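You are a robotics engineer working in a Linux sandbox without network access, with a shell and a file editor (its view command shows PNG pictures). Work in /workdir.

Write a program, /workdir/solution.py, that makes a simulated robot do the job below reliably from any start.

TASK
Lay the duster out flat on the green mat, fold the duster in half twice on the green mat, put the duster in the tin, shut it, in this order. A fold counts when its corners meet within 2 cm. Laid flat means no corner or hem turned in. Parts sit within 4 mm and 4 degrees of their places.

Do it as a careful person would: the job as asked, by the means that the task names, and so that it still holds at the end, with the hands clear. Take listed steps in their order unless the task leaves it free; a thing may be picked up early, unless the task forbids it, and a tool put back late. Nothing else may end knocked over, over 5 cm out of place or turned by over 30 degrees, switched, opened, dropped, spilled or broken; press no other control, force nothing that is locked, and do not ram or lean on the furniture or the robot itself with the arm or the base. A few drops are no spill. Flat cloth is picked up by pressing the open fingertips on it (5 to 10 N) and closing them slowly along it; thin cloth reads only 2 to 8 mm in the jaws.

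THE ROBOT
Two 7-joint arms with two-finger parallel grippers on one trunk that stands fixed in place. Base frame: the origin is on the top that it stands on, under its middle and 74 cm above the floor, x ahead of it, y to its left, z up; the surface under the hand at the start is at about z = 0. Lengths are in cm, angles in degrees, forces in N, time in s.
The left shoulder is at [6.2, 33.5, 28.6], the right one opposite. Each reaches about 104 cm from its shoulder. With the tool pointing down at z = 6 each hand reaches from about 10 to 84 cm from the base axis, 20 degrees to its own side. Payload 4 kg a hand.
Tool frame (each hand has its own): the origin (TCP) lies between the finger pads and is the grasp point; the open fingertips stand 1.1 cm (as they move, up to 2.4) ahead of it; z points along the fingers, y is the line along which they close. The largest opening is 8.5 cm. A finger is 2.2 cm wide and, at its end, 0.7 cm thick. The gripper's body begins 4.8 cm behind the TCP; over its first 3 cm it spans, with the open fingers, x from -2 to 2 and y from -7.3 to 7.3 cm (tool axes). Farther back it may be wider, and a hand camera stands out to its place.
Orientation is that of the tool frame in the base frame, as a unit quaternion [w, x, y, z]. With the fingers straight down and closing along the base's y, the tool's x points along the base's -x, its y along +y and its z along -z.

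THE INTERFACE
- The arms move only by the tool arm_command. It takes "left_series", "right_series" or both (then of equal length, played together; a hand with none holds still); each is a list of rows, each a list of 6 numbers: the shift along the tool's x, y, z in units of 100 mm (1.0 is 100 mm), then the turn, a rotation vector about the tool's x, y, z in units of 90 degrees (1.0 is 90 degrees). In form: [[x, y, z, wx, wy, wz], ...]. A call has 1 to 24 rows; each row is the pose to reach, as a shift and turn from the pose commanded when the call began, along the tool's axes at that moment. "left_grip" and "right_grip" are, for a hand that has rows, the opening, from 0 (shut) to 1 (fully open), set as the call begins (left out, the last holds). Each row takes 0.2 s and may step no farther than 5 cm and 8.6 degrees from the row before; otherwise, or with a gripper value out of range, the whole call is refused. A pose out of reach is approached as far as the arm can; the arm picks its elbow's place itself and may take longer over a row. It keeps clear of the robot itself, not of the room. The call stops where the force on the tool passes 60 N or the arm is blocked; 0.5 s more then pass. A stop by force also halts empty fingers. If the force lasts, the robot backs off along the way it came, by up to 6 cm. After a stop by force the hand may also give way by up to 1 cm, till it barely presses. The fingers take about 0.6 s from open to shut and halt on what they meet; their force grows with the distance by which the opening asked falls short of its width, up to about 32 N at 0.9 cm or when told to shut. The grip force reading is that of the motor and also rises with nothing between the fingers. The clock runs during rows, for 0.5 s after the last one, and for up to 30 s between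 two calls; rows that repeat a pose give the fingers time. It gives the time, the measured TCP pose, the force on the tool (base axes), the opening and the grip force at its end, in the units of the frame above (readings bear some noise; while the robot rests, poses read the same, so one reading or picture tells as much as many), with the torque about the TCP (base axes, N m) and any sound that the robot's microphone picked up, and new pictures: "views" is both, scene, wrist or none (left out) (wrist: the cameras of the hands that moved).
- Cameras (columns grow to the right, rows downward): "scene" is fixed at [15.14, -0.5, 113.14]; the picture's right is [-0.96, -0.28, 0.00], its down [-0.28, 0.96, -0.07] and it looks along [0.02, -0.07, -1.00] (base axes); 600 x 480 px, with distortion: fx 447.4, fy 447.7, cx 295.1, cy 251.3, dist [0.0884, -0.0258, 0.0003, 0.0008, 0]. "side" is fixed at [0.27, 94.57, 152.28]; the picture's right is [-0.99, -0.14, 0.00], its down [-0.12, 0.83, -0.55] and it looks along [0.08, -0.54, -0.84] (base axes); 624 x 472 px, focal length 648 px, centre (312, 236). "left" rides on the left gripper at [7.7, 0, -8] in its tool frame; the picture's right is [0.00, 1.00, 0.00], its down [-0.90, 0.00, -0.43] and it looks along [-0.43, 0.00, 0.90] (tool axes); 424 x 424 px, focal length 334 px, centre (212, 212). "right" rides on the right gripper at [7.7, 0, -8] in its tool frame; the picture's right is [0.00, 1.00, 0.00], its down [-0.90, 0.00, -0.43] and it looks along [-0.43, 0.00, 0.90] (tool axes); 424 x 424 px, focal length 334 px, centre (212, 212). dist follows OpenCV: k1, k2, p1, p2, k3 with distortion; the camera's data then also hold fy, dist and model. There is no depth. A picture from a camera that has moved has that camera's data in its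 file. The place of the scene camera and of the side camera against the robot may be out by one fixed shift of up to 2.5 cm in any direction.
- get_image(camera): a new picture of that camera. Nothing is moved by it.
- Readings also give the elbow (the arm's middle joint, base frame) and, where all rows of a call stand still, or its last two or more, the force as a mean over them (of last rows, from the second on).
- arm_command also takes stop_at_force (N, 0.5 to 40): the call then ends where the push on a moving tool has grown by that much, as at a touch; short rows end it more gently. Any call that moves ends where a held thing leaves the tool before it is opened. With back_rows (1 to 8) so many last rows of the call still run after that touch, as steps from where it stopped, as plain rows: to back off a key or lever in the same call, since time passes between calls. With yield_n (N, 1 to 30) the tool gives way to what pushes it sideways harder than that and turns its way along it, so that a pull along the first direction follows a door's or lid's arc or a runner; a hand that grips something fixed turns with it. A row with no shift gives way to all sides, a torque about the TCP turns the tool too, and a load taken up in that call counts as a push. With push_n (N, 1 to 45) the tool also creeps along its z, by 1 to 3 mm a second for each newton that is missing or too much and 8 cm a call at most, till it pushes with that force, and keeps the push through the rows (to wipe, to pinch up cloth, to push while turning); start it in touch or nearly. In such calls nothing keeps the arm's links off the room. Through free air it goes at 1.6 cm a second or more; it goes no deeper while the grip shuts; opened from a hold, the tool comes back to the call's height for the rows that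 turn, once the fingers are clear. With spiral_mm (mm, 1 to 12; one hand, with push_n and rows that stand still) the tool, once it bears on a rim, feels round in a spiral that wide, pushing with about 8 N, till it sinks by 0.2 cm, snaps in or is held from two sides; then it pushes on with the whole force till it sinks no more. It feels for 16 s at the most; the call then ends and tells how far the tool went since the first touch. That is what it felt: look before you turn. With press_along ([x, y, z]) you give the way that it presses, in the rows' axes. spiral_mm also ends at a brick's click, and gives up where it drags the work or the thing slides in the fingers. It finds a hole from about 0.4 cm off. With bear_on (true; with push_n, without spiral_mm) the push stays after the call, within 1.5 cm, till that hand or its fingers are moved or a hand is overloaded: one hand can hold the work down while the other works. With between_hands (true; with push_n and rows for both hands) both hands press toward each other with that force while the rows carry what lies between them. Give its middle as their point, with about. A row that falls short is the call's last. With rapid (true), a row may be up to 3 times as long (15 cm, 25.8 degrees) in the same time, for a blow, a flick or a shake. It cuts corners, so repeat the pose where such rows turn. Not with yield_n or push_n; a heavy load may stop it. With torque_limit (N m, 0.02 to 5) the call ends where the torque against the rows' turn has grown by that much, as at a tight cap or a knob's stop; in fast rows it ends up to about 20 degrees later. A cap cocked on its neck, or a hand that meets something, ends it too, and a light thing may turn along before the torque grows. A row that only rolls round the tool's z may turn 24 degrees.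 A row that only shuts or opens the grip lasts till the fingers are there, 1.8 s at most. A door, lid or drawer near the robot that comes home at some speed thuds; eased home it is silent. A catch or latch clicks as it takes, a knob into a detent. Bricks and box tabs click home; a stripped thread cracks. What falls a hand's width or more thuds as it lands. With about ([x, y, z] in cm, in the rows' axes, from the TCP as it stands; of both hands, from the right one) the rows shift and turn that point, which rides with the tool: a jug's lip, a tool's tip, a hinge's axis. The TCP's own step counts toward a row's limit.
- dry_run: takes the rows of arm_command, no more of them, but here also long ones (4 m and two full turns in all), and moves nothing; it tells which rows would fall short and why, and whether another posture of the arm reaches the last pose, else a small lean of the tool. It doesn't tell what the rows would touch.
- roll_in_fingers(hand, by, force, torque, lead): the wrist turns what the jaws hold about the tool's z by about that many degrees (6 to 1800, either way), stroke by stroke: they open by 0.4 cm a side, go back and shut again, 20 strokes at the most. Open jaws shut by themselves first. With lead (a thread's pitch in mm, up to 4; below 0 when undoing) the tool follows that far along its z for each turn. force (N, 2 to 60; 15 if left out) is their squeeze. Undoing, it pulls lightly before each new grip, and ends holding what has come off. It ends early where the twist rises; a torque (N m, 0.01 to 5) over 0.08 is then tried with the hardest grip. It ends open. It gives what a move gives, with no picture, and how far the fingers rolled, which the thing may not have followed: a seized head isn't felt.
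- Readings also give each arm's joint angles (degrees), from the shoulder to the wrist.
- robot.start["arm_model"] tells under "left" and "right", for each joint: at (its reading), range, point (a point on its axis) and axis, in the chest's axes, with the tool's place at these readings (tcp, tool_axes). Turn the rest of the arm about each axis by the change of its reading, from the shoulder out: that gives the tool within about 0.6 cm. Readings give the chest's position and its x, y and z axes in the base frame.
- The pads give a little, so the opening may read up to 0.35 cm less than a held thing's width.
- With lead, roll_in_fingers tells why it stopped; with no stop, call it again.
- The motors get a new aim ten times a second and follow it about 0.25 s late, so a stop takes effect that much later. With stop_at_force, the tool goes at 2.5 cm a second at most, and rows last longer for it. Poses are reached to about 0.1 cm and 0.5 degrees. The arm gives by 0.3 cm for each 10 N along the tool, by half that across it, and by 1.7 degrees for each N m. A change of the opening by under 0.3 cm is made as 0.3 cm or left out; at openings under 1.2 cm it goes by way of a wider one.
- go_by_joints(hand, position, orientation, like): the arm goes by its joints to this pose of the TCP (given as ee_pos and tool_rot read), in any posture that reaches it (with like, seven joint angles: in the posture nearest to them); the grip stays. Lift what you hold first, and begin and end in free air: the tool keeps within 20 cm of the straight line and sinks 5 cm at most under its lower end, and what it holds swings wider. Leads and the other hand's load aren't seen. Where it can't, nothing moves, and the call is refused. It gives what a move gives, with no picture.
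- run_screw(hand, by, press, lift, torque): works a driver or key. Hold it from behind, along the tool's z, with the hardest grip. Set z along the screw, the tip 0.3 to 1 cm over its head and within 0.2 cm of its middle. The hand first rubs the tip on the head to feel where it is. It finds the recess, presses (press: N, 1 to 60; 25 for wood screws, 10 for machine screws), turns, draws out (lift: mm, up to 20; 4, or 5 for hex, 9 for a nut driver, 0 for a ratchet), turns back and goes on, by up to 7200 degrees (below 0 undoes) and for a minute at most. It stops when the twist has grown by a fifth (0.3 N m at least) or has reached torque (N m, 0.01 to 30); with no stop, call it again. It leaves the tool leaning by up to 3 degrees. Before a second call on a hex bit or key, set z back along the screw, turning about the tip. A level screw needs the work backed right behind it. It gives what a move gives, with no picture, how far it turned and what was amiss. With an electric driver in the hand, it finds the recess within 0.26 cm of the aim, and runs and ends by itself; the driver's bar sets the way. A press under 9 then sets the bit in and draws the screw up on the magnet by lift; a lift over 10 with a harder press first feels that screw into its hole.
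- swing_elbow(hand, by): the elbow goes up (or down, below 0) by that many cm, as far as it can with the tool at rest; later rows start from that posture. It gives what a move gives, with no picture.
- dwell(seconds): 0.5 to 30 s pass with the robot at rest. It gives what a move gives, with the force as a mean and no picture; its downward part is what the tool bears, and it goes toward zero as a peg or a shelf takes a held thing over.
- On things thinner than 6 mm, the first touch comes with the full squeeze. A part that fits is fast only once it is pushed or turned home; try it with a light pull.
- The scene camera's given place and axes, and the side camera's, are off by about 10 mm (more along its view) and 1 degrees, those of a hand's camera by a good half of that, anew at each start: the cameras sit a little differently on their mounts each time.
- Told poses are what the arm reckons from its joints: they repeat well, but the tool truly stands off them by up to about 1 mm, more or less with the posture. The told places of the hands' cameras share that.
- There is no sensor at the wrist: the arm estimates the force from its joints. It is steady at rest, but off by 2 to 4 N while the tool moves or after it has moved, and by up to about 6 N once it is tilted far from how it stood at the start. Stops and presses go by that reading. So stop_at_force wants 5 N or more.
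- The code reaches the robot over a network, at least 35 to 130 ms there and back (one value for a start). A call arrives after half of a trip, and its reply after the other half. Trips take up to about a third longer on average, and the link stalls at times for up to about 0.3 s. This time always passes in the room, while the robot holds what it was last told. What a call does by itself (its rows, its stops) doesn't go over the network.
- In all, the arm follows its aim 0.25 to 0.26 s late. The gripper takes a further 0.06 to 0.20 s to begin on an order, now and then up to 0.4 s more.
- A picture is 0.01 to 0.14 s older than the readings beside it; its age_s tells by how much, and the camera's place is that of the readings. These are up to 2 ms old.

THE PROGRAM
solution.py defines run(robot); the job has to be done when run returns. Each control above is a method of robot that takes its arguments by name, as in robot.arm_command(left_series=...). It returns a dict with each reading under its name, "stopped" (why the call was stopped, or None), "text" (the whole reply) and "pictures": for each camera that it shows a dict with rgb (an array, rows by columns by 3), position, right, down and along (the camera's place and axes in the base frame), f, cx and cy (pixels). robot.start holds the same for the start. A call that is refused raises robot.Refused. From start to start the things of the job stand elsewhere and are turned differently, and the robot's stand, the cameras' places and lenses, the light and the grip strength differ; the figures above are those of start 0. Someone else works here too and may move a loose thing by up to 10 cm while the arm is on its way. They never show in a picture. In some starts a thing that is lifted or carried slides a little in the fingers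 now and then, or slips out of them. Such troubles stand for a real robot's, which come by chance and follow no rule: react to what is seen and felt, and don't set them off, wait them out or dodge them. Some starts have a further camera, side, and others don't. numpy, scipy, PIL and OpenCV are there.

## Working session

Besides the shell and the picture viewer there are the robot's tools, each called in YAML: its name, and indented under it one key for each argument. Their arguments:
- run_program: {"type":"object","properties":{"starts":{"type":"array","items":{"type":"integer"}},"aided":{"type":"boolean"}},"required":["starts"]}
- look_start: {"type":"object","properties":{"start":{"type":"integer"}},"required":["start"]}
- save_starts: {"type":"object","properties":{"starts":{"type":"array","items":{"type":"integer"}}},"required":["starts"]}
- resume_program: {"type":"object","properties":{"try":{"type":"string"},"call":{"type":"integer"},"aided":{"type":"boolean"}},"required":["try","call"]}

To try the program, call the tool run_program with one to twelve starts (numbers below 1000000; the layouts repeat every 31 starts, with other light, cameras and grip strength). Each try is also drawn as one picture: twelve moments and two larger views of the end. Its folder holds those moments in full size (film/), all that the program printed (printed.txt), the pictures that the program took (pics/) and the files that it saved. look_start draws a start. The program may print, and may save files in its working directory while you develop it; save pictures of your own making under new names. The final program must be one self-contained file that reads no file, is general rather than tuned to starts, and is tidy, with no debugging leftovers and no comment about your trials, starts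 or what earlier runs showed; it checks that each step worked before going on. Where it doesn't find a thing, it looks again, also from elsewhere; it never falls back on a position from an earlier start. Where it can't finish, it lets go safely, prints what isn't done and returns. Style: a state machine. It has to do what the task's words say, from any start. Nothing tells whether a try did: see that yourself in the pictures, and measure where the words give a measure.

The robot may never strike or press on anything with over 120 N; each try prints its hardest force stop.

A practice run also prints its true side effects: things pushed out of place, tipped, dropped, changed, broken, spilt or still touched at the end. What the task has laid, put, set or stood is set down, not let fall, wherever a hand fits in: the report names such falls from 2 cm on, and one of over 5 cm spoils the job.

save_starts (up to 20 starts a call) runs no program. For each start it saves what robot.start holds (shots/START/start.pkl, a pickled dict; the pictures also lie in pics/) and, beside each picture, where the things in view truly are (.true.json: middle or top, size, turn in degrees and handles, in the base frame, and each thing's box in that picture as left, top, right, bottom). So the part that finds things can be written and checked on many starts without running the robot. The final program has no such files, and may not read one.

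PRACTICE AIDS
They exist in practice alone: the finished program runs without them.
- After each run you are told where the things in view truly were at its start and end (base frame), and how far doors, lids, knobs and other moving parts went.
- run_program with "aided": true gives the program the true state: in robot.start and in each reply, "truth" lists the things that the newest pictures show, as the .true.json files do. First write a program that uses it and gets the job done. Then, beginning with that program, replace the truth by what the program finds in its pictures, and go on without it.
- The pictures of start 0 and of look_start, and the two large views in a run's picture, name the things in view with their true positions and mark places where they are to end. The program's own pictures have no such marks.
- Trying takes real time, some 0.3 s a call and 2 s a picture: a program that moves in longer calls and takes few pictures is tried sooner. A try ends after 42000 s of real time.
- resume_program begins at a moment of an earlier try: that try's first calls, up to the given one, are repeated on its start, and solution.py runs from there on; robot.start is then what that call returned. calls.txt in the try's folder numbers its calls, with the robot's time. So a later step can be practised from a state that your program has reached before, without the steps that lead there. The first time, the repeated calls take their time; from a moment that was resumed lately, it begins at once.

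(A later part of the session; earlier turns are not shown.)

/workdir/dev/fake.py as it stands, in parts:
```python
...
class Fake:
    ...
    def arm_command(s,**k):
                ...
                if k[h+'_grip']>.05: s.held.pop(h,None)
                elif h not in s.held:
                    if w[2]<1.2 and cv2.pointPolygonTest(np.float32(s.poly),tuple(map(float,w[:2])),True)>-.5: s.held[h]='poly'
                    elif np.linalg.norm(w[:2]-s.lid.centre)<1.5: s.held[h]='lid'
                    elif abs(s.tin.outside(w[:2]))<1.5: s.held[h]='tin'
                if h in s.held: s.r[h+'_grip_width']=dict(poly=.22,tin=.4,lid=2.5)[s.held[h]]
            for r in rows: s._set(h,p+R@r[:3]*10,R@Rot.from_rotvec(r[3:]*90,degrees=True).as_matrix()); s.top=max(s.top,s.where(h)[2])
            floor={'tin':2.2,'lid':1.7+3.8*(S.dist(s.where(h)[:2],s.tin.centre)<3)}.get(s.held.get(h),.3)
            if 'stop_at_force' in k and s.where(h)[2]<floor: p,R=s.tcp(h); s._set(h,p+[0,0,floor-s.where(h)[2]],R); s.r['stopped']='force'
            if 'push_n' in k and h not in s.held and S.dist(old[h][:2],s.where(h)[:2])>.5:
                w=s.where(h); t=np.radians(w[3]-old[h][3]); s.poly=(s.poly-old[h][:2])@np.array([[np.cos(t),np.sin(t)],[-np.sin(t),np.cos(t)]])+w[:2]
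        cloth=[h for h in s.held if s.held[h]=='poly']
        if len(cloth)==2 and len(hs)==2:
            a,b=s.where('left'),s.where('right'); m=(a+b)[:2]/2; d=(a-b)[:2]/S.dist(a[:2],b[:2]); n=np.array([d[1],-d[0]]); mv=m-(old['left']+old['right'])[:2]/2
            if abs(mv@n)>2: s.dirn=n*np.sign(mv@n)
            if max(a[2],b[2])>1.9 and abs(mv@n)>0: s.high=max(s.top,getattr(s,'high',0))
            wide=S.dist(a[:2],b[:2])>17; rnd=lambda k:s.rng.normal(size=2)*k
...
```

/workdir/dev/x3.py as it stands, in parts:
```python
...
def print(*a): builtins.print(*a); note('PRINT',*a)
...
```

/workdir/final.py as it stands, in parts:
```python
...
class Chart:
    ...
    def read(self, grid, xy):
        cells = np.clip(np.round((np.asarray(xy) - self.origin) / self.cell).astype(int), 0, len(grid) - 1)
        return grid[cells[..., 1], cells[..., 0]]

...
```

run_program:
  starts: [0,1,2,3,4,5,8,19,20]
  aided: true

```text
start 0: the program ran to its end; ended at 94 s after 40 calls; force stops 0; side effects: none; picture: runs/027_start0/film.png
truly, at the start (base frame, cm): duster middle [10.2, -13.2, 2.0], its own corners [[6.0, -10.5, 0.1], [10.5, -23.5, 0.1], [14.7, -23.5, 0.1], [12.4, -1.9, 0.3]], 33% lying open; green mat top [15.0, 17.0, 0.2], turned -90.0 degrees; tin top [44.9, -7.2, 0.4], turned 54.0 degrees; tin middle [44.9, -7.2, 2.5], turned 54.0 degrees; tin lid middle [33.5, -42.2, 1.8], turned 7.0 degrees
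truly, at the end (base frame, cm): duster middle [10.2, -13.2, 2.0], its own corners [[6.0, -10.5, 0.1], [10.5, -23.5, 0.1], [14.7, -23.5, 0.1], [12.4, -1.9, 0.3]], 33% lying open; green mat top [15.0, 17.0, 0.2], turned -90.0 degrees; tin top [44.9, -7.2, 0.4], turned 54.0 degrees; tin middle [44.9, -7.2, 2.5], turned 54.0 degrees; tin lid middle [34.0, -41.8, 1.8], turned 8.0 degrees; red battery cover middle [17.5, 64.0, 2.4], turned -90.0 degrees; keypad phone leaflet middle [43.4, 64.0, 13.3], turned -90.0 degrees; new screen middle [24.0, 46.5, 1.3], turned -90.0 degrees; screen rest middle [23.5, 46.5, 0.6], turned -90.0 degrees; yellow scrap tray middle [8.0, 45.5, 1.3], turned -90.0 degrees

start 1: the program ran to its end; ended at 162 s after 74 calls; force stops 0; side effects: none; picture: runs/027_start1/film.png
truly, at the start (base frame, cm): duster middle [5.0, -14.7, 1.8], its own corners [[0.4, -10.9, 0.1], [0.7, -24.5, 0.1], [6.0, -25.1, 3.4], [10.7, -6.0, 0.1]], 35% lying open; green mat top [15.0, 17.0, 0.2], turned -90.0 degrees; tin top [43.7, -6.2, 0.5], turned 14.0 degrees; tin middle [43.8, -6.2, 2.6], turned 14.0 degrees; tin lid middle [40.9, -32.4, 1.8], turned -85.0 degrees
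truly, at the end (base frame, cm): duster middle [5.0, -14.7, 1.8], its own corners [[0.4, -10.9, 0.1], [0.7, -24.5, 0.1], [6.0, -25.1, 3.4], [10.7, -6.0, 0.1]], 35% lying open; green mat top [15.0, 17.0, 0.2], turned -90.0 degrees; tin top [44.3, -6.2, 0.5], turned 20.0 degrees; tin middle [44.3, -6.2, 2.6], turned 20.0 degrees; tin lid middle [44.4, -6.3, 6.2], turned -70.0 degrees; red battery cover middle [17.5, 64.0, 2.4], turned -90.0 degrees; inner frame middle [17.5, 64.0, 2.4], turned -90.0 degrees; keypad phone leaflet middle [43.4, 64.0, 13.3], turned -90.0 degrees; new screen middle [24.0, 46.5, 1.3], turned -90.0 degrees; screen rest middle [23.5, 46.5, 0.6], turned -90.0 degrees; yellow scrap tray middle [8.0, 45.5, 1.3], turned -90.0 degrees

start 2: the program ran to its end; ended at 100 s after 39 calls; force stops 0; side effects: none; picture: runs/027_start2/film.png
truly, at the start (base frame, cm): duster middle [5.7, -14.9, 1.7], its own corners [[2.1, -11.6, 0.1], [3.3, -24.8, 0.1], [6.3, -25.8, 1.2], [14.4, -6.0, 0.1]], 36% lying open; green mat top [15.0, 17.0, 0.2], turned -90.0 degrees; tin top [42.1, -11.9, 0.4], turned -159.0 degrees; tin middle [42.1, -11.9, 2.5], turned -159.0 degrees; tin lid middle [27.0, -42.7, 1.8], turned 136.0 degrees
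truly, at the end (base frame, cm): duster middle [5.7, -14.9, 1.7], its own corners [[2.1, -11.6, 0.1], [3.3, -24.8, 0.1], [6.3, -25.8, 1.2], [14.4, -6.0, 0.1]], 36% lying open; green mat top [15.0, 17.0, 0.2], turned -90.0 degrees; tin top [42.1, -11.9, 0.4], turned -159.0 degrees; tin middle [42.1, -11.9, 2.5], turned -159.0 degrees; tin lid middle [18.8, -42.8, 1.8], turned 136.0 degrees; red battery cover middle [17.5, 64.0, 2.4], turned -90.0 degrees; keypad phone leaflet middle [43.4, 64.0, 13.3], turned -90.0 degrees; new screen middle [24.0, 46.5, 1.3], turned -90.0 degrees; screen rest middle [23.5, 46.5, 0.6], turned -90.0 degrees; yellow scrap tray middle [8.0, 45.5, 1.3], turned -90.0 degrees

start 3: the program ran to its end; ended at 122 s after 44 calls; force stops 0; side effects: none; picture: runs/027_start3/film.png
truly, at the start (base frame, cm): duster middle [9.8, -16.3, 1.7], its own corners [[6.0, -12.4, 0.1], [7.4, -27.2, 0.3], [13.6, -26.5, 0.1], [16.1, -3.4, 0.2]], 40% lying open; green mat top [15.0, 17.0, 0.2], turned -90.0 degrees; tin top [40.0, -9.5, 0.4], turned 107.0 degrees; tin middle [40.0, -9.5, 2.5], turned 107.0 degrees; tin lid middle [31.8, -34.5, 1.8], turned 77.0 degrees
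truly, at the end (base frame, cm): duster middle [9.8, -16.3, 1.7], its own corners [[6.0, -12.4, 0.1], [7.4, -27.2, 0.3], [13.6, -26.5, 0.1], [16.1, -3.4, 0.2]], 40% lying open; green mat top [15.0, 17.0, 0.2], turned -90.0 degrees; tin top [40.6, -9.1, 0.4], turned 112.0 degrees; tin middle [40.6, -9.1, 2.5], turned 112.0 degrees; tin lid middle [40.8, -9.2, 6.1], turned 112.0 degrees; red battery cover middle [17.5, 64.0, 2.4], turned -90.0 degrees; keypad phone leaflet middle [43.4, 64.0, 13.3], turned -90.0 degrees; new screen middle [24.0, 46.5, 1.3], turned -90.0 degrees; screen rest middle [23.5, 46.5, 0.6], turned -90.0 degrees; yellow scrap tray middle [8.0, 45.5, 1.3], turned -90.0 degrees

start 4: the program ran to its end; ended at 119 s after 44 calls; force stops 0; side effects: none; picture: runs/027_start4/film.png
truly, at the start (base frame, cm): duster middle [9.5, -15.5, 1.7], its own corners [[5.4, -13.0, 0.1], [11.1, -24.6, 0.6], [14.1, -25.8, 0.5], [13.3, -2.4, 0.1]], 39% lying open; green mat top [15.0, 17.0, 0.2], turned -90.0 degrees; tin top [41.3, -15.0, 0.4], turned -140.0 degrees; tin middle [41.3, -15.0, 2.5], turned -140.0 degrees; tin lid middle [27.8, -41.8, 1.8], turned -78.0 degrees
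truly, at the end (base frame, cm): duster middle [9.5, -15.5, 1.7], its own corners [[5.4, -13.0, 0.1], [11.1, -24.6, 0.6], [14.1, -25.8, 0.5], [13.3, -2.4, 0.1]], 39% lying open; green mat top [15.0, 17.0, 0.2], turned -90.0 degrees; tin top [41.6, -14.3, 0.4], turned -144.0 degrees; tin middle [41.6, -14.3, 2.5], turned -144.0 degrees; tin lid middle [41.8, -14.3, 6.1], turned -54.0 degrees; red battery cover middle [17.5, 64.0, 2.4], turned -90.0 degrees; inner frame middle [17.5, 64.0, 2.4], turned -90.0 degrees; keypad phone leaflet middle [43.4, 64.0, 13.3], turned -90.0 degrees; new screen middle [24.0, 46.5, 1.3], turned -90.0 degrees; screen rest middle [23.5, 46.5, 0.6], turned -90.0 degrees; yellow scrap tray middle [8.0, 45.5, 1.3], turned -90.0 degrees

start 5: the program ran to its end; ended at 95 s after 39 calls; force stops 0; side effects: none; picture: runs/027_start5/film.png
truly, at the start (base frame, cm): duster middle [7.7, -16.3, 1.8], its own corners [[2.5, -15.2, 0.1], [7.8, -26.5, 0.1], [8.5, -26.4, 0.5], [12.1, -3.9, 0.1]], 30% lying open; green mat top [15.0, 17.0, 0.2], turned -90.0 degrees; tin top [45.0, -8.5, 0.4], turned -13.0 degrees; tin middle [45.0, -8.5, 2.5], turned -13.0 degrees; tin lid middle [37.2, -36.5, 1.8], turned -63.0 degrees
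truly, at the end (base frame, cm): duster middle [7.7, -16.3, 1.8], its own corners [[2.5, -15.2, 0.1], [7.8, -26.5, 0.1], [8.5, -26.4, 0.5], [12.1, -3.9, 0.1]], 30% lying open; green mat top [15.0, 17.0, 0.2], turned -90.0 degrees; tin top [45.0, -8.5, 0.4], turned -13.0 degrees; tin middle [45.0, -8.5, 2.5], turned -13.0 degrees; tin lid middle [45.7, -37.4, 1.8], turned -62.0 degrees; red battery cover middle [17.5, 64.0, 2.4], turned -90.0 degrees; inner frame middle [17.5, 64.0, 2.4], turned -90.0 degrees; keypad phone leaflet middle [43.4, 64.0, 13.3], turned -90.0 degrees; new screen middle [24.0, 46.5, 1.3], turned -90.0 degrees; screen rest middle [23.5, 46.5, 0.6], turned -90.0 degrees; yellow scrap tray middle [8.0, 45.5, 1.3], turned -90.0 degrees

start 8: the program ran to its end; ended at 126 s after 62 calls; force stops 0; side effects: none; picture: runs/027_start8/film.png
truly, at the start (base frame, cm): duster middle [9.6, -16.4, 2.0], its own corners [[4.8, -12.3, 0.2], [8.7, -26.4, 0.5], [11.3, -25.2, 2.4], [14.7, -4.0, 0.2]], 33% lying open; green mat top [15.0, 17.0, 0.2], turned -90.0 degrees; tin top [34.8, -1.2, 0.6], turned 165.0 degrees; tin middle [34.8, -1.2, 2.7], turned 165.0 degrees; tin lid middle [37.7, -36.8, 1.8], turned -156.0 degrees
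truly, at the end (base frame, cm): duster middle [9.6, -16.4, 2.0], its own corners [[4.8, -12.3, 0.2], [8.7, -26.4, 0.5], [11.3, -25.2, 2.4], [14.7, -4.0, 0.2]], 33% lying open; green mat top [15.0, 17.0, 0.2], turned -90.0 degrees; tin top [35.0, -1.1, 0.6], turned 165.0 degrees; tin middle [35.1, -1.1, 2.7], turned 165.0 degrees; tin lid middle [33.6, -46.0, 1.8], turned -162.0 degrees; keypad phone leaflet middle [43.4, 64.0, 13.3], turned -90.0 degrees; new screen middle [24.0, 46.5, 1.3], turned -90.0 degrees; screen rest middle [23.5, 46.5, 0.6], turned -90.0 degrees; yellow scrap tray middle [8.0, 45.5, 1.3], turned -90.0 degrees

start 19: the program ran to its end; ended at 128 s after 45 calls; force stops 0; side effects: none; picture: runs/027_start19/film.png
truly, at the start (base frame, cm): duster middle [11.2, -17.8, 1.9], its own corners [[6.4, -14.6, 0.1], [10.1, -27.7, 0.6], [17.0, -27.5, 0.2], [15.0, -5.8, 0.2]], 35% lying open; green mat top [15.0, 17.0, 0.2], turned -90.0 degrees; tin top [32.1, -17.3, 0.4], turned -89.0 degrees; tin middle [32.1, -17.3, 2.5], turned -89.0 degrees; tin lid middle [29.7, -44.0, 1.8], turned 13.0 degrees
truly, at the end (base frame, cm): duster middle [11.2, -17.8, 1.9], its own corners [[6.4, -14.6, 0.1], [10.1, -27.7, 0.6], [17.0, -27.5, 0.2], [15.0, -5.8, 0.2]], 35% lying open; green mat top [15.0, 17.0, 0.2], turned -90.0 degrees; tin top [32.5, -17.6, 0.4], turned -90.0 degrees; tin middle [32.5, -17.6, 2.5], turned -90.0 degrees; tin lid middle [29.7, -44.1, 1.8], turned 11.0 degrees; keypad phone leaflet middle [43.4, 64.0, 13.3], turned -90.0 degrees; new screen middle [24.0, 46.5, 1.3], turned -90.0 degrees; screen rest middle [23.5, 46.5, 0.6], turned -90.0 degrees; yellow scrap tray middle [8.0, 45.5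, 1.3], turned -90.0 degrees

start 20: the program ran to its end; ended at 128 s after 45 calls; force stops 0; side effects: none; picture: runs/027_start20/film.png
truly, at the start (base frame, cm): duster middle [9.0, -16.4, 1.8], its own corners [[4.9, -11.6, 0.1], [5.7, -23.6, 0.2], [12.4, -27.9, 0.1], [15.7, -4.9, 0.2]], 35% lying open; green mat top [15.0, 17.0, 0.2], turned -90.0 degrees; tin top [48.9, 2.0, 0.4], turned 79.0 degrees; tin middle [48.9, 2.0, 2.5], turned 79.0 degrees; tin lid middle [39.7, -37.2, 1.8], turned -146.0 degrees
truly, at the end (base frame, cm): duster middle [9.0, -16.4, 1.8], its own corners [[4.9, -11.6, 0.1], [5.7, -23.6, 0.2], [12.4, -27.9, 0.1], [15.7, -4.9, 0.2]], 35% lying open; green mat top [15.0, 17.0, 0.2], turned -90.0 degrees; tin top [48.6, 1.3, 0.4], turned 81.0 degrees; tin middle [48.6, 1.3, 2.5], turned 81.0 degrees; tin lid middle [39.7, -37.2, 1.8], turned -140.0 degrees; red battery cover middle [17.5, 64.0, 2.4], turned -90.0 degrees; inner frame middle [17.5, 64.0, 2.4], turned -90.0 degrees; keypad phone leaflet middle [43.4, 64.0, 13.3], turned -90.0 degrees; new screen middle [24.0, 46.5, 1.3], turned -90.0 degrees; screen rest middle [23.5, 46.5, 0.6], turned -90.0 degrees; yellow scrap tray middle [8.0, 45.5, 1.3], turned -90.0 degrees
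```

```bash
cd /workdir && cat > lg.py <<'EOF'
# compact log: lg.py run from to
import sys,re
L=open(f'/workdir/runs/{sys.argv[1]}/log.txt').read().split('\n');a,b=int(sys.argv[2]),int(sys.argv[3]);n=0;out=''
for l in L:
    m=re.match(r'(\d+) \w+ t=(\S+) real=\d+ (\{.*?\})(.*)',l)
    if m:
        n=int(m[1])
        if a<=n<=b:
            o=re.sub(r"'views': '\w+',? ?|'position.*\]|[{}']",'',m[3]);o=re.sub(r'(\.\d\d)\d+',r'\1',o).replace('stop_at_force','saf').replace('_grip','')
            rest=re.sub(r"stopped in .*?force on the tool ch[^\[]*",'STOP ',m[4]); rest=re.sub(r"\['truth.*",'',rest)
            out+=f"\n{n} t{m[2]} {o} "+rest.strip()[:200]
    elif a<=n<=b:
        if re.match(r'    [lr] ',l): out+=' |'+re.sub(r',| q .*','',l.strip()) if len(sys.argv)<5 else ' |'+l.strip().replace(',','')
        elif l.startswith('  margin'): out+=' M'+l.split()[1]
        elif l.startswith('    T'): out+=' '+l.strip().replace(',','')
        elif l.startswith('    B'): out+=' '+l.strip().replace(',','')
        else: out+='\n  # '+l[:260]
print(out)
EOF
for s in 0 2 3; do echo "== $s"; python3 lg.py 027_start$s 24 60; done; tail -1 runs/027_start1/log.txt | cut -c1-100;  grep -o "real=[0-9]*" runs/027_start1/log.txt | tail -1
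```

```text
== 0

24 t62.9 right: 1.0  |r [43.58 -2.49 26.79] F [-0.7 -1.5 1.8] w 8.52 0.1
25 t63.6   |r [43.56 -2.49 26.79] F [-0.4 -1.6 2.1] w 8.52 0.1 T [[6.0 -10.5 0.1] [10.5 -23.5 0.1] [14.7 -23.5 0.1] [12.4 -1.9 0.3]] top 5.4 open 0.33 B tin [44.9 -7.2 2.5] 54.0 0 B tin lid [33.5 -42.2 1.8] 7.0 0
  # == follow [R([44.85, -7.29] 53.6 [18.3, 18.3] t5.0) [. .]] -> 1.00
  # tin R([44.85, -7.29] 53.6 [18.3, 18.3] t5.0) {'name': 'tin', 'centre': [44.9, -7.2, 2.5], 'size': [18.6, 18.6, 5.0], 'yaw': 54.0, 'tilt': 0, 'foot_top_z': [0.0, 5.0]} M6.2
26 t66.6 right: 1.0  |r [32.2 -37.51 23.43] F [-1.1 -2.0 1.6] w 8.52 0.1
27 t67.3   |r [32.19 -37.52 23.43] F [-0.5 -1.8 1.5] w 8.52 0.0 T [[6.0 -10.5 0.1] [10.5 -23.5 0.1] [14.7 -23.5 0.1] [12.4 -1.9 0.3]] top 5.4 open 0.33 B tin [44.9 -7.2 2.5] 54.0 0 B tin lid [33.5 -42.2 1.8] 7.0 0
  # == follow [R([33.52, -42.26] 6.8 [18.4, 18.4] t1.5) [.]] -> 1.00
28 t78.8 hand: right,   |r [33.57 -42.09 24.48] F [-1.4 0.9 0.5] w 8.52 0.0
29 t79.6 right: 1.0  |r [33.55 -42.13 24.48] F [0.0 -0.8 -0.1] w 8.52 0.0
30 t80.3   |r [33.57 -42.13 24.48] F [0.0 -1.0 -0.1] w 8.52 0.0 T [[6.0 -10.5 0.1] [10.5 -23.5 0.1] [14.7 -23.5 0.1] [12.4 -1.9 0.3]] top 5.4 open 0.33 B tin [44.9 -7.2 2.5] 54.0 0 B tin lid [33.5 -42.2 1.8] 7.0 0
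  # == follow [R([33.51, -42.22] 6.8 [18.4, 18.4] t1.5) [. .]] -> 1.00
  # lid R([33.51, -42.22] 6.8 [18.4, 18.4] t1.5) {'name': 'tin lid', 'centre': [33.5, -42.2, 1.8], 'size': [18.8, 18.8, 3.5], 'yaw': 7.0, 'tilt': 0, 'foot_top_z': [0.0, 3.5]}
31 t81.9 right: 0.58  |r [33.49 -42.19 14.06] F [0.4 -0.6 0.0] w 5.04 0.0
32 t82.7   |r [33.48 -42.22 14.08] F [0.2 -1.1 0.1] w 5.0 0.0 T [[6.0 -10.5 0.1] [10.5 -23.5 0.1] [14.7 -23.5 0.1] [12.4 -1.9 0.3]] top 5.4 open 0.33 B tin [44.9 -7.2 2.5] 54.0 0 B tin lid [33.5 -42.2 1.8] 7.0 0
  # == follow [R([33.5, -42.07] 6.9 [18.4, 18.4] t1.5) [.]] -> 0.79
33 t84.1   |r [33.49 -42.18 6.49] F [0.1 -1.4 0.9] w 5.0 0.0 M0.6
34 t85.7 saf: 6  |r [33.49 -42.2 4.02] F [0.9 -1.2 1.5] w 5.0 0.2 M0.6
35 t87.0 right: 0.0  |r [33.49 -42.2 4.01] F [1.0 -1.2 1.3] w 2.8 32.1 M2.7
36 t88.7  stopped in row 6 (right hand): the held thing left the tool; the commanded pose is now the measured one |r [35.07 -37.38 10.44] F [1.2 -1.4 1.0] w 0.0 25.2
  # == seat_lid [. right [33.5, -42.2, 1.7, 75.0, 0.2, 0.1] [44.8, -7.3, 5.5, 31.8, 0.2, -0.0]] -> False
37 t90.0 right: 0.58  |r [35.06 -37.38 10.41] F [1.3 -1.4 1.3] w 4.96 0.1
38 t91.2   |r [35.05 -37.38 18.44] F [0.1 -0.2 1.1] w 4.96 0.1
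  # == put_lid_on [. .] -> False M7.9
39 t93.5 right: 1.0  |r [43.58 -11.96 21.84] F [0.1 -0.2 0.0] w 8.52 0.0
40 t94.3   |r [43.57 -12.01 21.85] F [0.1 -0.5 0.0] w 8.52 0.0 T [[6.0 -10.5 0.1] [10.5 -23.5 0.1] [14.7 -23.5 0.1] [12.4 -1.9 0.3]] top 5.4 open 0.33 B tin [44.9 -7.2 2.5] 54.0 0 B tin lid [34.0 -41.8 1.8] 8.0 0
  # {'name': 'tin', 'centre': [44.9, -7.2, 2.5], 'size': [18.6, 18.6, 5.0], 'yaw': 54.0, 'tilt': 0, 'foot_top_z': [0.0, 5.0]} {'name': 'tin lid', 'centre': [34.0, -41.8, 1.8], 'size': [18.8, 18.8, 3.5], 'yaw': 8.0, 'tilt': 0, 'foot_top_z': [0.0, 3.5]}
  # 
== 2

24 t65.7 right: 1.0  |r [40.91 -7.13 26.91] F [0.3 -3.4 1.1] w 8.51 0.0
25 t66.4   |r [40.89 -7.15 26.92] F [0.3 -3.4 0.6] w 8.51 0.1 T [[2.1 -11.6 0.1] [3.3 -24.8 0.1] [6.3 -25.8 1.2] [14.4 -6.0 0.1]] top 6.0 open 0.36 B tin [42.1 -11.9 2.5] -159.0 0 B tin lid [27.0 -42.7 1.8] 136.0 0
  # == follow [R([42.12, -11.99] 20.3 [18.4, 18.4] t5.0) [. .]] -> 1.00
  # tin R([42.12, -11.99] 20.3 [18.4, 18.4] t5.0) {'name': 'tin', 'centre': [42.1, -11.9, 2.5], 'size': [18.6, 18.6, 5.0], 'yaw': -159.0, 'tilt': 0, 'foot_top_z': [0.0, 5.0]} M3.7
26 t69.3 right: 1.0  |r [25.62 -37.27 23.35] F [-1.4 -3.1 1.7] w 8.51 0.1
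27 t70.1   |r [25.66 -37.23 23.36] F [-1.5 -3.1 1.7] w 8.51 0.1 T [[2.1 -11.6 0.1] [3.3 -24.8 0.1] [6.3 -25.8 1.2] [14.4 -6.0 0.1]] top 6.0 open 0.36 B tin [42.1 -11.9 2.5] -159.0 0 B tin lid [27.0 -42.7 1.8] 136.0 0
  # == follow [R([26.88, -42.73] 44.9 [18.1, 18.1] t1.5) [.]] -> 1.00
28 t82.5 hand: right,   |r [26.88 -42.56 24.51] F [-0.6 -0.9 -1.1] w 8.51 0.0
29 t83.2 right: 1.0  |r [26.96 -42.62 24.5] F [-0.5 -1.0 -0.9] w 8.51 0.2
30 t84.0   |r [26.96 -42.62 24.5] F [-0.5 -0.9 -1.1] w 8.51 0.1 T [[2.1 -11.6 0.1] [3.3 -24.8 0.1] [6.3 -25.8 1.2] [14.4 -6.0 0.1]] top 6.0 open 0.36 B tin [42.1 -11.9 2.5] -159.0 0 B tin lid [27.0 -42.7 1.8] 136.0 0
  # == follow [R([26.9, -42.7] 45.0 [18.1, 18.1] t1.5) [. .]] -> 1.00
  # lid R([26.9, -42.7] 45.0 [18.1, 18.1] t1.5) {'name': 'tin lid', 'centre': [27.0, -42.7, 1.8], 'size': [18.8, 18.8, 3.5], 'yaw': 136.0, 'tilt': 0, 'foot_top_z': [0.0, 3.5]} M3.0
31 t86.8 right: 0.58  |r [27.04 -42.81 14.04] F [-0.5 -0.7 2.1] w 5.04 0.0
32 t87.5   |r [27.05 -42.81 14.08] F [-0.5 -0.9 2.3] w 5.04 0.1 T [[2.1 -11.6 0.1] [3.3 -24.8 0.1] [6.3 -25.8 1.2] [14.4 -6.0 0.1]] top 6.0 open 0.36 B tin [42.1 -11.9 2.5] -159.0 0 B tin lid [27.0 -42.7 1.8] 136.0 0
  # == follow [R([26.78, -42.55] 45.2 [18.1, 18.1] t1.5) [.]] -> 0.83
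33 t88.9   |r [27.0 -42.78 6.58] F [-1.5 1.1 0.2] w 5.01 0.2 M0.7
34 t90.7 saf: 6  |r [27.06 -42.88 4.05] F [-0.4 -1.9 2.3] w 5.01 0.0 M0.7
35 t92.0 right: 0.0  |r [27.05 -42.87 4.09] F [-1.8 -1.8 0.7] w 0.0 27.3 M0.7
36 t93.5 right: 0.58  |r [27.05 -42.87 4.09] F [-1.6 -1.9 0.6] w 5.04 0.1
37 t94.7   |r [27.02 -42.86 12.18] F [-0.6 -1.8 1.0] w 5.04 0.0
  # == put_lid_on [. .] -> False M3.0
38 t98.2 right: 1.0  |r [45.87 -15.4 21.85] F [-1.0 -1.5 0.9] w 8.51 0.0
39 t99.7   |r [45.81 -15.39 21.72] F [-0.8 -1.4 0.5] w 8.51 0.0 T [[2.1 -11.6 0.1] [3.3 -24.8 0.1] [6.3 -25.8 1.2] [14.4 -6.0 0.1]] top 6.0 open 0.36 B tin [42.1 -11.9 2.5] -159.0 0 B tin lid [18.8 -42.8 1.8] 136.0 0
  # {'name': 'tin', 'centre': [42.1, -11.9, 2.5], 'size': [18.6, 18.6, 5.0], 'yaw': -159.0, 'tilt': 0, 'foot_top_z': [0.0, 5.0]} {'name': 'tin lid', 'centre': [18.8, -42.8, 1.8], 'size': [18.8, 18.8, 3.5], 'yaw': 136.0, 'tilt': 0, 'foot_top_z': [0.0, 3.5]}
  # 
== 3

24 t69.3 right: 1.0  |r [40.12 -10.28 28.05] F [0.5 0.1 -0.4] w 8.52 0.0
25 t70.1   |r [40.09 -10.33 27.97] F [0.6 0.0 0.0] w 8.52 0.1 T [[6.0 -12.4 0.1] [7.4 -27.2 0.3] [13.6 -26.5 0.1] [16.1 -3.4 0.2]] top 5.2 open 0.4 B tin [40.0 -9.5 2.5] 107.0 0 B tin lid [31.8 -34.5 1.8] 77.0 0
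  # == follow [R([40.01, -9.52] 16.3 [18.3, 18.3] t5.0) [. .]] -> 1.00
  # tin R([40.01, -9.52] 16.3 [18.3, 18.3] t5.0) {'name': 'tin', 'centre': [40.0, -9.5, 2.5], 'size': [18.6, 18.6, 5.0], 'yaw': 107.0, 'tilt': 0, 'foot_top_z': [0.0, 5.0]}
26 t72.3 right: 1.0  |r [31.8 -29.37 23.41] F [1.5 0.8 1.9] w 8.52 0.0
27 t73.1   |r [31.85 -29.3 23.43] F [1.5 0.8 1.9] w 8.52 0.0 T [[6.0 -12.4 0.1] [7.4 -27.2 0.3] [13.6 -26.5 0.1] [16.1 -3.4 0.2]] top 5.2 open 0.4 B tin [40.0 -9.5 2.5] 107.0 0 B tin lid [31.8 -34.5 1.8] 77.0 0
  # == follow [R([31.73, -34.47] 77.0 [18.3, 18.3] t1.5) [.]] -> 1.00 M5.7
28 t79.1 right: 1.0 stopped in row 22 (right hand): the arm was blocked (upper arm on something outside); the commanded pose is no ['the right upper arm leant on something, up to 74 N', 'hardest press of base, trunk or a |r [29.24 -38.72 23.19] F [-0.1 1.1 -0.6] w 8.52 0.1
29 t84.2 hand: right,  ['hardest press of base, trunk or arm so far: 64 N', 'stops so far: 1'] |r [29.24 -38.77 23.35] F [-1.2 1.2 -0.1] w 8.52 0.1
30 t85.0 right: 1.0 ['hardest press of base, trunk or arm so far: 64 N', 'stops so far: 1'] |r [29.24 -38.75 23.35] F [-1.2 1.1 -0.1] w 8.52 0.1
31 t85.8  ['hardest press of base, trunk or arm so far: 64 N', 'stops so far: 1'] |r [29.24 -38.75 23.36] F [-1.3 1.1 0.0] w 8.52 0.0 T [[6.0 -12.4 0.1] [7.4 -27.2 0.3] [13.6 -26.5 0.1] [16.1 -3.4 0.2]] top 5.2 open 0.4 B tin [40.0 -9.5 2.5] 107.0 0 B tin lid [31.8 -34.5 1.8] 77.0 0
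  # == follow [R([31.76, -34.5] 77.0 [18.3, 18.3] t1.5) [. .]] -> 1.00
  # lid R([31.76, -34.5] 77.0 [18.3, 18.3] t1.5) {'name': 'tin lid', 'centre': [31.8, -34.5, 1.8], 'size': [18.8, 18.8, 3.5], 'yaw': 77.0, 'tilt': 0, 'foot_top_z': [0.0, 3.5]}
32 t87.6 right: 0.58 ['hardest press of base, trunk or arm so far: 64 N', 'stops so far: 1'] |r [31.85 -34.33 13.98] F [1.0 0.7 0.0] w 5.0 0.0
33 t88.4  ['hardest press of base, trunk or arm so far: 64 N', 'stops so far: 1'] |r [31.84 -34.36 14.01] F [0.9 0.3 -0.2] w 5.0 0.2 T [[6.0 -12.4 0.1] [7.4 -27.2 0.3] [13.6 -26.5 0.1] [16.1 -3.4 0.2]] top 5.2 open 0.4 B tin [40.0 -9.5 2.5] 107.0 0 B tin lid [31.8 -34.5 1.8] 77.0 0
  # == follow [R([31.84, -34.3] 77.2 [18.3, 18.3] t1.5) [.]] -> 0.83
34 t89.9  ['hardest press of base, trunk or arm so far: 64 N', 'stops so far: 1'] |r [31.73 -34.57 6.49] F [0.4 1.3 1.4] w 5.04 0.1 M0.6
35 t91.5 saf: 6 ['hardest press of base, trunk or arm so far: 64 N', 'stops so far: 1'] |r [31.78 -34.49 3.97] F [-0.1 1.4 0.2] w 5.0 0.0 M0.6
36 t92.9 right: 0.0 ['hardest press of base, trunk or arm so far: 64 N', 'stops so far: 1'] |r [31.79 -34.49 3.98] F [0.9 1.1 2.5] w 2.84 33.3 M2.0
37 t96.3  ['hardest press of base, trunk or arm so far: 64 N', 'stops so far: 1'] |r [40.27 -9.43 10.38] F [0.0 -0.1 -1.6] w 2.84 32.8 M0.3
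38 t98.3 saf: 6 STOP ['hardest press of base, trunk or arm so far: 64 N', 'stops so far: 1'] |r [40.3 -9.4 8.26] F [-1.4 1.3 -0.1] w 2.84 32.6
39 t99.9 push_n: 13.4 ['hardest press of base, trunk or arm so far: 64 N', 'stops so far: 1'] |r [40.31 -9.4 8.26] F [-4.1 1.3 11.2] w 2.84 33.0
40 t116.7 push_n: 13.4, spiral_mm: 5 ['the right tool went since the first touch: [0.5, 0.25, -0.48]', 'hardest press of base, trunk or arm so far: 64 N', 'stops so far: 1'] |r [40.8 -9.13 7.79] F [-3.4 2.3 7.0] w 2.8 32.6
  # == seat_lid [. right [31.8, -34.5, 1.7, 60.3, -0.2, 0.0] [40.3, -9.4, 5.5, 89.5, -0.2, -0.0]] -> True M0.6
41 t119.0 right: 0.58 ['hardest press of base, trunk or arm so far: 64 N', 'stops so far: 1'] |r [40.79 -9.16 7.78] F [-1.4 1.1 0.0] w 5.0 0.2
42 t120.2  ['hardest press of base, trunk or arm so far: 64 N', 'stops so far: 1'] |r [40.85 -9.25 15.63] F [0.1 1.3 -1.4] w 5.0 0.1
  # == put_lid_on [. .] -> True
43 t121.6 right: 1.0 ['hardest press of base, trunk or arm so far: 64 N', 'stops so far: 1'] |r [40.37 -14.31 21.85] F [-0.9 2.4 -1.2] w 8.48 0.1
44 t122.4  ['hardest press of base, trunk or arm so far: 64 N', 'stops so far: 1'] |r [40.33 -14.32 21.86] F [-1.2 2.2 -1.1] w 8.48 0.0 T [[6.0 -12.4 0.1] [7.4 -27.2 0.3] [13.6 -26.5 0.1] [16.1 -3.4 0.2]] top 5.2 open 0.4 B tin [40.6 -9.1 2.5] 112.0 0 B tin lid [40.8 -9.2 6.1] 112.0 0
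  # {'name': 'tin', 'centre': [40.6, -9.1, 2.5], 'size': [18.6, 18.6, 5.0], 'yaw': 112.0, 'tilt': 0, 'foot_top_z': [0.0, 5.0]} {'name': 'tin lid', 'centre': [40.8, -9.2, 6.1], 'size': [18.8, 18.8, 3.5], 'yaw': 112.0, 'tilt': 0, 'foot_top_z': [4.3, 7.8]}
  # 
{'name': 'tin', 'centre': [44.3, -6.2, 2.6], 'size': [18.6, 18.6, 5.0], 'yaw': 20.0, 'tilt': 0, 'foo
real=455
```

```bash
cd /workdir && sed -i "s/rest=re.sub(r\"\\\\\['truth.\*\",'',rest)/rest=re.sub(r\"'hardest press.*\",'',rest)/" lg.py; sed -i "s/        elif l.startswith('    T'): out+=' '+l.strip().replace(',','')/        elif l.startswith('    T'): out+=' '+l.strip().replace(',','') if 'T' in __import__('os').environ else ''/" lg.py; python3 lg.py 027_start1 19 80 | grep -v "^  # {"; python3 lg.py 027_start3 27 29 q; grep -B1 -A2 "^28 " runs/027_start3/log.txt | cut -c1-600
```

```text
19 t51.3   |r [34.63 -25.12 51.87] F [-1.4 -0.9 2.0] w 8.52 0.0 B tin [43.8 -6.2 2.6] 14.0 1 B tin lid [40.9 -32.4 1.8] -85.0 0
  # STATE make_room after call 19 t 51.3
20 t56.0 hand: right,   |r [42.45 -10.64 26.85] F [0.1 -0.8 1.4] w 8.52 0.0
21 t56.7 right: 1.0  |r [42.46 -10.64 26.88] F [0.2 -0.7 1.3] w 8.52 0.1
22 t57.5   |r [42.46 -10.64 26.88] F [0.1 -0.8 1.3] w 8.52 0.0 B tin [43.8 -6.2 2.6] 14.0 1 B tin lid [40.9 -32.4 1.8] -85.0 0
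  # == follow [R([43.72, -6.15] 14.1 [18.6, 18.6] t5.0) [.]] -> 1.00
  # == free_place [R([43.72, -6.15] 14.1 [18.6, 18.6] t5.0) R([43.72, -6.15] 14.1 [18.6, 18.6] t0.0) R([40.91, -32.39] 5.5 [18.7, 18.7] t1.5) [R([20.03, 14.95] 0.3 [47.1, 50.1] t0.0) R([15.16, -13.07] 0.3 [28.0, 24.0] t0.0)]] -> [R([53.72, -6.15] 0.3 [18.6, 18.6] 
  # >> move_tin [. . R([53.72, -6.15] 0.3 [18.6, 18.6] t5.0)] M5.6
23 t60.1 right: 0.42  |r [34.91 -8.28 12.41] F [1.6 -2.2 2.1] w 3.64 0.1
24 t60.9   |r [34.95 -8.3 12.45] F [1.3 -2.5 2.1] w 3.64 0.1 B tin [50.1 -6.6 2.5] 17.0 0 B tin lid [40.9 -32.4 1.8] -85.0 0
  # == follow [R([43.72, -6.15] 14.1 [18.6, 18.6] t5.0) [.]] -> 0.17 M-1.3
25 t64.8 saf: 8  |r [34.93 -8.39 4.49] F [0.3 -0.7 0.5] w 3.64 0.2 M-1.3
26 t66.1 right: 0.0  |r [34.93 -8.39 4.5] F [0.4 -0.7 0.6] w 0.0 36.2 M-1.3
27 t67.5 right: 0.35  |r [34.93 -8.39 4.5] F [0.3 -0.8 0.6] w 2.99 0.1 M0.6
28 t68.8   |r [34.94 -8.41 13.57] F [0.4 -1.2 1.5] w 2.99 0.0
  # STATE make_room after call 28 t 68.8
29 t70.7 right: 1.0  |r [45.11 -10.97 26.8] F [-0.5 -2.1 1.9] w 8.52 0.1
30 t71.4   |r [45.06 -10.96 26.78] F [-0.5 -2.1 1.9] w 8.52 0.0 B tin [50.1 -6.6 2.5] 17.0 0 B tin lid [40.9 -32.4 1.8] -85.0 0
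  # == follow [R([50.17, -6.53] 17.2 [18.6, 18.6] t5.0) [.]] -> 0.92
  # == free_place [R([50.17, -6.53] 17.2 [18.6, 18.6] t5.0) R([43.72, -6.15] 14.1 [18.6, 18.6] t0.0) R([40.91, -32.39] 5.5 [18.7, 18.7] t1.5) [R([20.03, 14.95] 0.3 [47.1, 50.1] t0.0) R([15.16, -13.07] 0.3 [28.0, 24.0] t0.0)]] -> [R([53.72, -6.15] 0.3 [18.6, 18.6] 
  # >> move_tin [. . R([53.72, -6.15] 0.3 [18.6, 18.6] t5.0)]
31 t73.5 right: 0.42  |r [41.52 -9.24 12.42] F [-0.6 -1.4 0.8] w 3.64 0.1
32 t74.2   |r [41.5 -9.21 12.51] F [-0.2 -1.7 1.1] w 3.67 0.0 B tin [50.1 -6.6 2.5] 17.0 0 B tin lid [40.9 -32.4 1.8] -85.0 0
  # == follow [R([50.07, -6.58] 17.2 [18.6, 18.6] t5.0) [.]] -> 0.29 M-1.3
33 t78.2 saf: 8  |r [41.52 -9.23 4.44] F [-0.6 -0.9 1.1] w 3.64 0.1 M-1.3
34 t79.5 right: 0.0  |r [41.53 -9.26 4.44] F [-0.3 -0.9 0.0] w 0.27 40.4 M-1.2
35 t81.2   |r [44.56 -6.17 5.62] F [0.2 -1.3 -0.5] w 0.27 40.1 M-1.3
36 t83.0 saf: 6 STOP |r [44.66 -6.12 4.42] F [-0.3 -1.8 0.3] w 0.27 40.4 M-1.3
37 t84.3 right: 0.35  |r [44.67 -6.12 4.42] F [-0.4 -2.0 1.7] w 2.99 0.1 M0.5
38 t85.6   |r [44.67 -6.23 13.4] F [-0.3 -1.0 0.2] w 2.99 0.1
  # STATE make_room after call 38 t 85.6
39 t87.4 right: 1.0  |r [53.75 -11.02 26.84] F [-0.6 -0.5 0.5] w 8.52 0.0
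40 t88.1   |r [53.76 -11.02 26.83] F [-1.5 -0.4 1.2] w 8.52 0.0 B tin [53.9 -6.0 2.5] 0.0 0 B tin lid [40.9 -32.4 1.8] -85.0 0
  # == follow [R([53.85, -5.97] 0.8 [18.6, 18.6] t5.0) [.]] -> 1.00
  # == free_place [R([53.85, -5.97] 0.8 [18.6, 18.6] t5.0) R([43.72, -6.15] 14.1 [18.6, 18.6] t0.0) R([40.91, -32.39] 5.5 [18.7, 18.7] t1.5) [R([20.03, 14.95] 0.3 [47.1, 50.1] t0.0) R([15.16, -13.07] 0.3 [28.0, 24.0] t0.0)]] -> [R([53.72, -6.15] 0.3 [18.6, 18.6] t
  # STATE put_back after call 40 t 88.1
41 t89.8 right: 1.0  |r [53.84 -11.01 26.84] F [-1.8 -0.8 1.1] w 8.52 0.0
42 t90.6   |r [53.83 -11.01 26.84] F [-1.7 -0.8 1.2] w 8.52 0.0 B tin [53.9 -6.0 2.5] 0.0 0 B tin lid [40.9 -32.4 1.8] -85.0 0
  # == follow [R([53.87, -5.96] 0.8 [18.6, 18.6] t5.0) [.]] -> 1.00
  # == free_place [R([53.87, -5.96] 0.8 [18.6, 18.6] t5.0) R([43.72, -6.15] 14.1 [18.6, 18.6] t0.0) R([40.91, -32.39] 5.5 [18.7, 18.7] t1.5) [R([23.0, 23.0] 0.3 [17.2, 17.2] t0.0)]] -> [R([43.72, -6.15] 14.1 [18.6, 18.6] t5.0) 12.36]
  # >> move_tin [. . R([43.72, -6.15] 14.1 [18.6, 18.6] t5.0)] M5.6
43 t93.2 right: 0.42  |r [44.75 -5.98 12.55] F [1.0 -1.1 0.9] w 3.64 0.0
44 t93.9   |r [44.77 -5.99 12.6] F [1.0 -1.4 0.7] w 3.64 0.0 B tin [53.9 -6.0 2.5] 0.0 0 B tin lid [40.9 -32.4 1.8] -85.0 0
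  # == follow [R([54.15, -6.02] 0.8 [18.6, 18.6] t5.0) [.]] -> 0.33 M-1.3
45 t97.8 saf: 8  |r [44.73 -6.05 4.41] F [0.0 -1.0 1.4] w 3.64 0.1 M-1.3
46 t99.2 right: 0.0  |r [44.73 -6.05 4.42] F [0.0 -1.2 1.6] w 0.27 40.1 M-1.2
47 t101.3   |r [34.98 -8.36 5.72] F [0.7 -0.2 -0.7] w 0.27 40.3
48 t102.8 saf: 6 STOP |r [34.98 -8.32 4.56] F [-0.4 -0.6 -1.4] w 0.27 40.3 M-1.3
49 t104.1 right: 0.35  |r [34.99 -8.32 4.56] F [-0.6 -0.9 0.0] w 2.99 0.1 M0.7
50 t105.3   |r [34.98 -8.39 13.64] F [-1.0 -0.2 0.9] w 2.99 0.0
  # STATE put_back after call 50 t 105.3
51 t107.2 right: 1.0  |r [45.14 -10.8 26.79] F [-0.5 -1.2 0.9] w 8.52 0.1
52 t108.0   |r [45.12 -10.81 26.75] F [-0.5 -1.1 0.9] w 8.52 0.0 B tin [43.9 -6.1 2.6] 14.0 1 B tin lid [40.9 -32.4 1.8] -85.0 0
  # == follow [R([43.87, -6.06] 14.3 [18.6, 18.6] t5.0) [.]] -> 1.00
  # == free_place [R([43.87, -6.06] 14.3 [18.6, 18.6] t5.0) R([43.72, -6.15] 14.1 [18.6, 18.6] t0.0) R([40.91, -32.39] 5.5 [18.7, 18.7] t1.5) [R([23.0, 23.0] 0.3 [17.2, 17.2] t0.0)]] -> [R([43.72, -6.15] 14.1 [18.6, 18.6] t5.0) 0.22]
53 t109.6 right: 1.0  |r [45.1 -10.79 26.88] F [0.2 -1.1 1.1] w 8.52 0.0
54 t110.3   |r [45.09 -10.79 26.87] F [0.3 -1.2 1.2] w 8.52 0.0 B tin [43.9 -6.1 2.6] 14.0 1 B tin lid [40.9 -32.4 1.8] -85.0 0
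  # == follow [R([43.87, -6.09] 14.3 [18.6, 18.6] t5.0) [.]] -> 1.00 M9.6
55 t113.7 right: 1.0  |r [43.81 -6.05 26.99] F [-0.6 -0.6 1.8] w 8.52 0.2
56 t116.8 right: 1.0  |r [42.67 -1.32 26.87] F [1.0 -1.3 1.5] w 8.52 0.0
57 t117.5   |r [42.67 -1.34 26.86] F [0.9 -1.4 1.5] w 8.52 0.0 B tin [43.9 -6.1 2.6] 14.0 1 B tin lid [40.9 -32.4 1.8] -85.0 0
  # == follow [R([43.86, -6.04] 14.3 [18.6, 18.6] t5.0) [. .]] -> 1.00
  # tin R([43.86, -6.04] 14.3 [18.6, 18.6] t5.0) {'name': 'tin', 'centre': [43.9, -6.1, 2.6], 'size': [18.6, 18.6, 5.0], 'yaw': 14.0, 'tilt': 1, 'foot_top_z': [0.0, 5.2]} M11.0
58 t120.0 right: 1.0  |r [39.67 -27.68 23.3] F [0.2 -0.6 1.2] w 8.52 0.0
59 t120.7   |r [39.65 -27.6 23.4] F [0.9 -0.3 0.9] w 8.52 0.1 B tin [43.9 -6.1 2.6] 14.0 1 B tin lid [40.9 -32.4 1.8] -85.0 0
  # == follow [R([40.82, -32.29] 5.5 [18.7, 18.7] t1.5) [.]] -> 1.00 M8.2
60 t125.8 right: 1.0  |r [39.61 -37.06 23.27] F [-0.4 -1.3 0.7] w 8.52 0.1
61 t126.6   |r [39.6 -37.08 23.29] F [-0.7 -0.8 0.7] w 8.52 0.1 B tin [43.9 -6.1 2.6] 14.0 1 B tin lid [40.9 -32.4 1.8] -85.0 0
  # == follow [R([40.85, -32.34] 5.4 [18.7, 18.7] t1.5) [. .]] -> 1.00
  # lid R([40.85, -32.34] 5.4 [18.7, 18.7] t1.5) {'name': 'tin lid', 'centre': [40.9, -32.4, 1.8], 'size': [18.8, 18.8, 3.5], 'yaw': -85.0, 'tilt': 0, 'foot_top_z': [0.0, 3.5]}
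62 t128.2 right: 0.58  |r [40.78 -32.24 13.99] F [-0.8 0.8 2.2] w 5.03 0.1
63 t128.9   |r [40.81 -32.29 14.04] F [-0.7 -0.3 1.7] w 5.03 0.0 B tin [43.9 -6.1 2.6] 14.0 1 B tin lid [40.9 -32.4 1.8] -85.0 0
  # == follow [R([40.88, -32.19] 5.4 [18.7, 18.7] t1.5) [.]] -> 0.79
64 t130.2   |r [40.79 -32.39 6.43] F [0.1 -0.4 2.6] w 5.03 0.0 M0.6
65 t131.8 saf: 6  |r [40.89 -32.33 3.96] F [0.1 -1.4 0.7] w 5.03 0.1 M0.6
66 t132.9 right: 0.0  |r [40.9 -32.33 4.03] F [0.5 -1.1 2.6] w 2.84 45.0 M2.8
67 t136.3   |r [43.75 -5.99 10.36] F [0.2 -2.7 -0.3] w 2.84 44.1 M0.3
68 t138.2 saf: 6 STOP |r [43.86 -6.02 8.45] F [0.1 0.6 1.9] w 2.84 43.8
69 t139.8 push_n: 14.7  |r [43.9 -5.97 8.45] F [-3.2 -0.4 13.5] w 2.84 44.6
70 t156.5 push_n: 14.7, spiral_mm: 5 ['the right tool went since the first touch: [0.52, -0.32, -0.42]'] |r [44.43 -6.29 8.04] F [0.5 1.5 10.1] w 2.72 44.6
  # == seat_lid [. right [40.9, -32.3, 1.7, 75.0, 0.1, 0.1] [43.9, -6.0, 5.5, 83.9, 0.1, 0.1]] -> True M0.8
71 t158.3 right: 0.58  |r [44.41 -6.32 8.04] F [0.2 -0.9 1.4] w 5.03 0.0
72 t159.4   |r [44.24 -6.47 15.69] F [0.9 -1.6 1.4] w 5.03 0.0
  # == put_lid_on [. .] -> True
73 t160.8 right: 1.0  |r [42.68 -10.84 21.82] F [-1.0 -0.6 -0.2] w 8.52 0.0
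74 t161.6   |r [42.71 -10.83 21.8] F [-0.9 -0.4 -0.2] w 8.52 0.1 B tin [44.3 -6.2 2.6] 20.0 0 B tin lid [44.4 -6.3 6.2] -70.0 0
  # 

27 t73.1   |r [31.85 -29.3 23.43] F [1.5 0.8 1.9] w 8.52 0.0 q [45 5 18 120 18 66 -126] e [9 -31 70] B tin [40.0 -9.5 2.5] 107.0 0 B tin lid [31.8 -34.5 1.8] 77.0 0
  # == follow [R([31.73, -34.47] 77.0 [18.3, 18.3] t1.5) [.]] -> 1.00 M5.7
28 t79.1 right: 1.0 stopped in row 22 (right hand): the arm was blocked (upper arm on something outside); the commanded pose is no ['the right upper arm leant on something, up to 74 N', |r [29.24 -38.72 23.19] F [-0.1 1.1 -0.6] w 8.52 0.1 q [59 -32 66 130 16 56 52] e [-4 -52 65]
29 t84.2 hand: right,  [ |r [29.24 -38.77 23.35] F [-1.2 1.2 -0.1] w 8.52 0.1 q [-33 -3 7 129 -22 60 112] e [4 -32 71]
  margin 5.7 at 17 of 22 {'right': [30.0, -38.0, 21.0, 60.0, -10.0, -17.0]}
28 arm_ t=79.1 real=195 {'right_grip': 1.0} stopped in row 22 (right hand): the arm was blocked (upper arm on something outside); the commanded pose is no ['the right upper arm leant on something, up to 74 N', 'hardest press of base, trunk or arm so far: 64 N', 'stops so far: 1']
    r [29.24, -38.72, 23.19] F [-0.1, 1.1, -0.6] w 8.52 0.1 q [59, -32, 66, 130, 16, 56, 52] e [-4, -52, 65]
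29 go_b t=84.2 real=204 {'hand': 'right', 'position': [29.267643733301476, -38.735262601679864, 23.348903930105084]}  ['hardest press of base, trunk or arm so far: 64 N', 'stops so far: 1']
```

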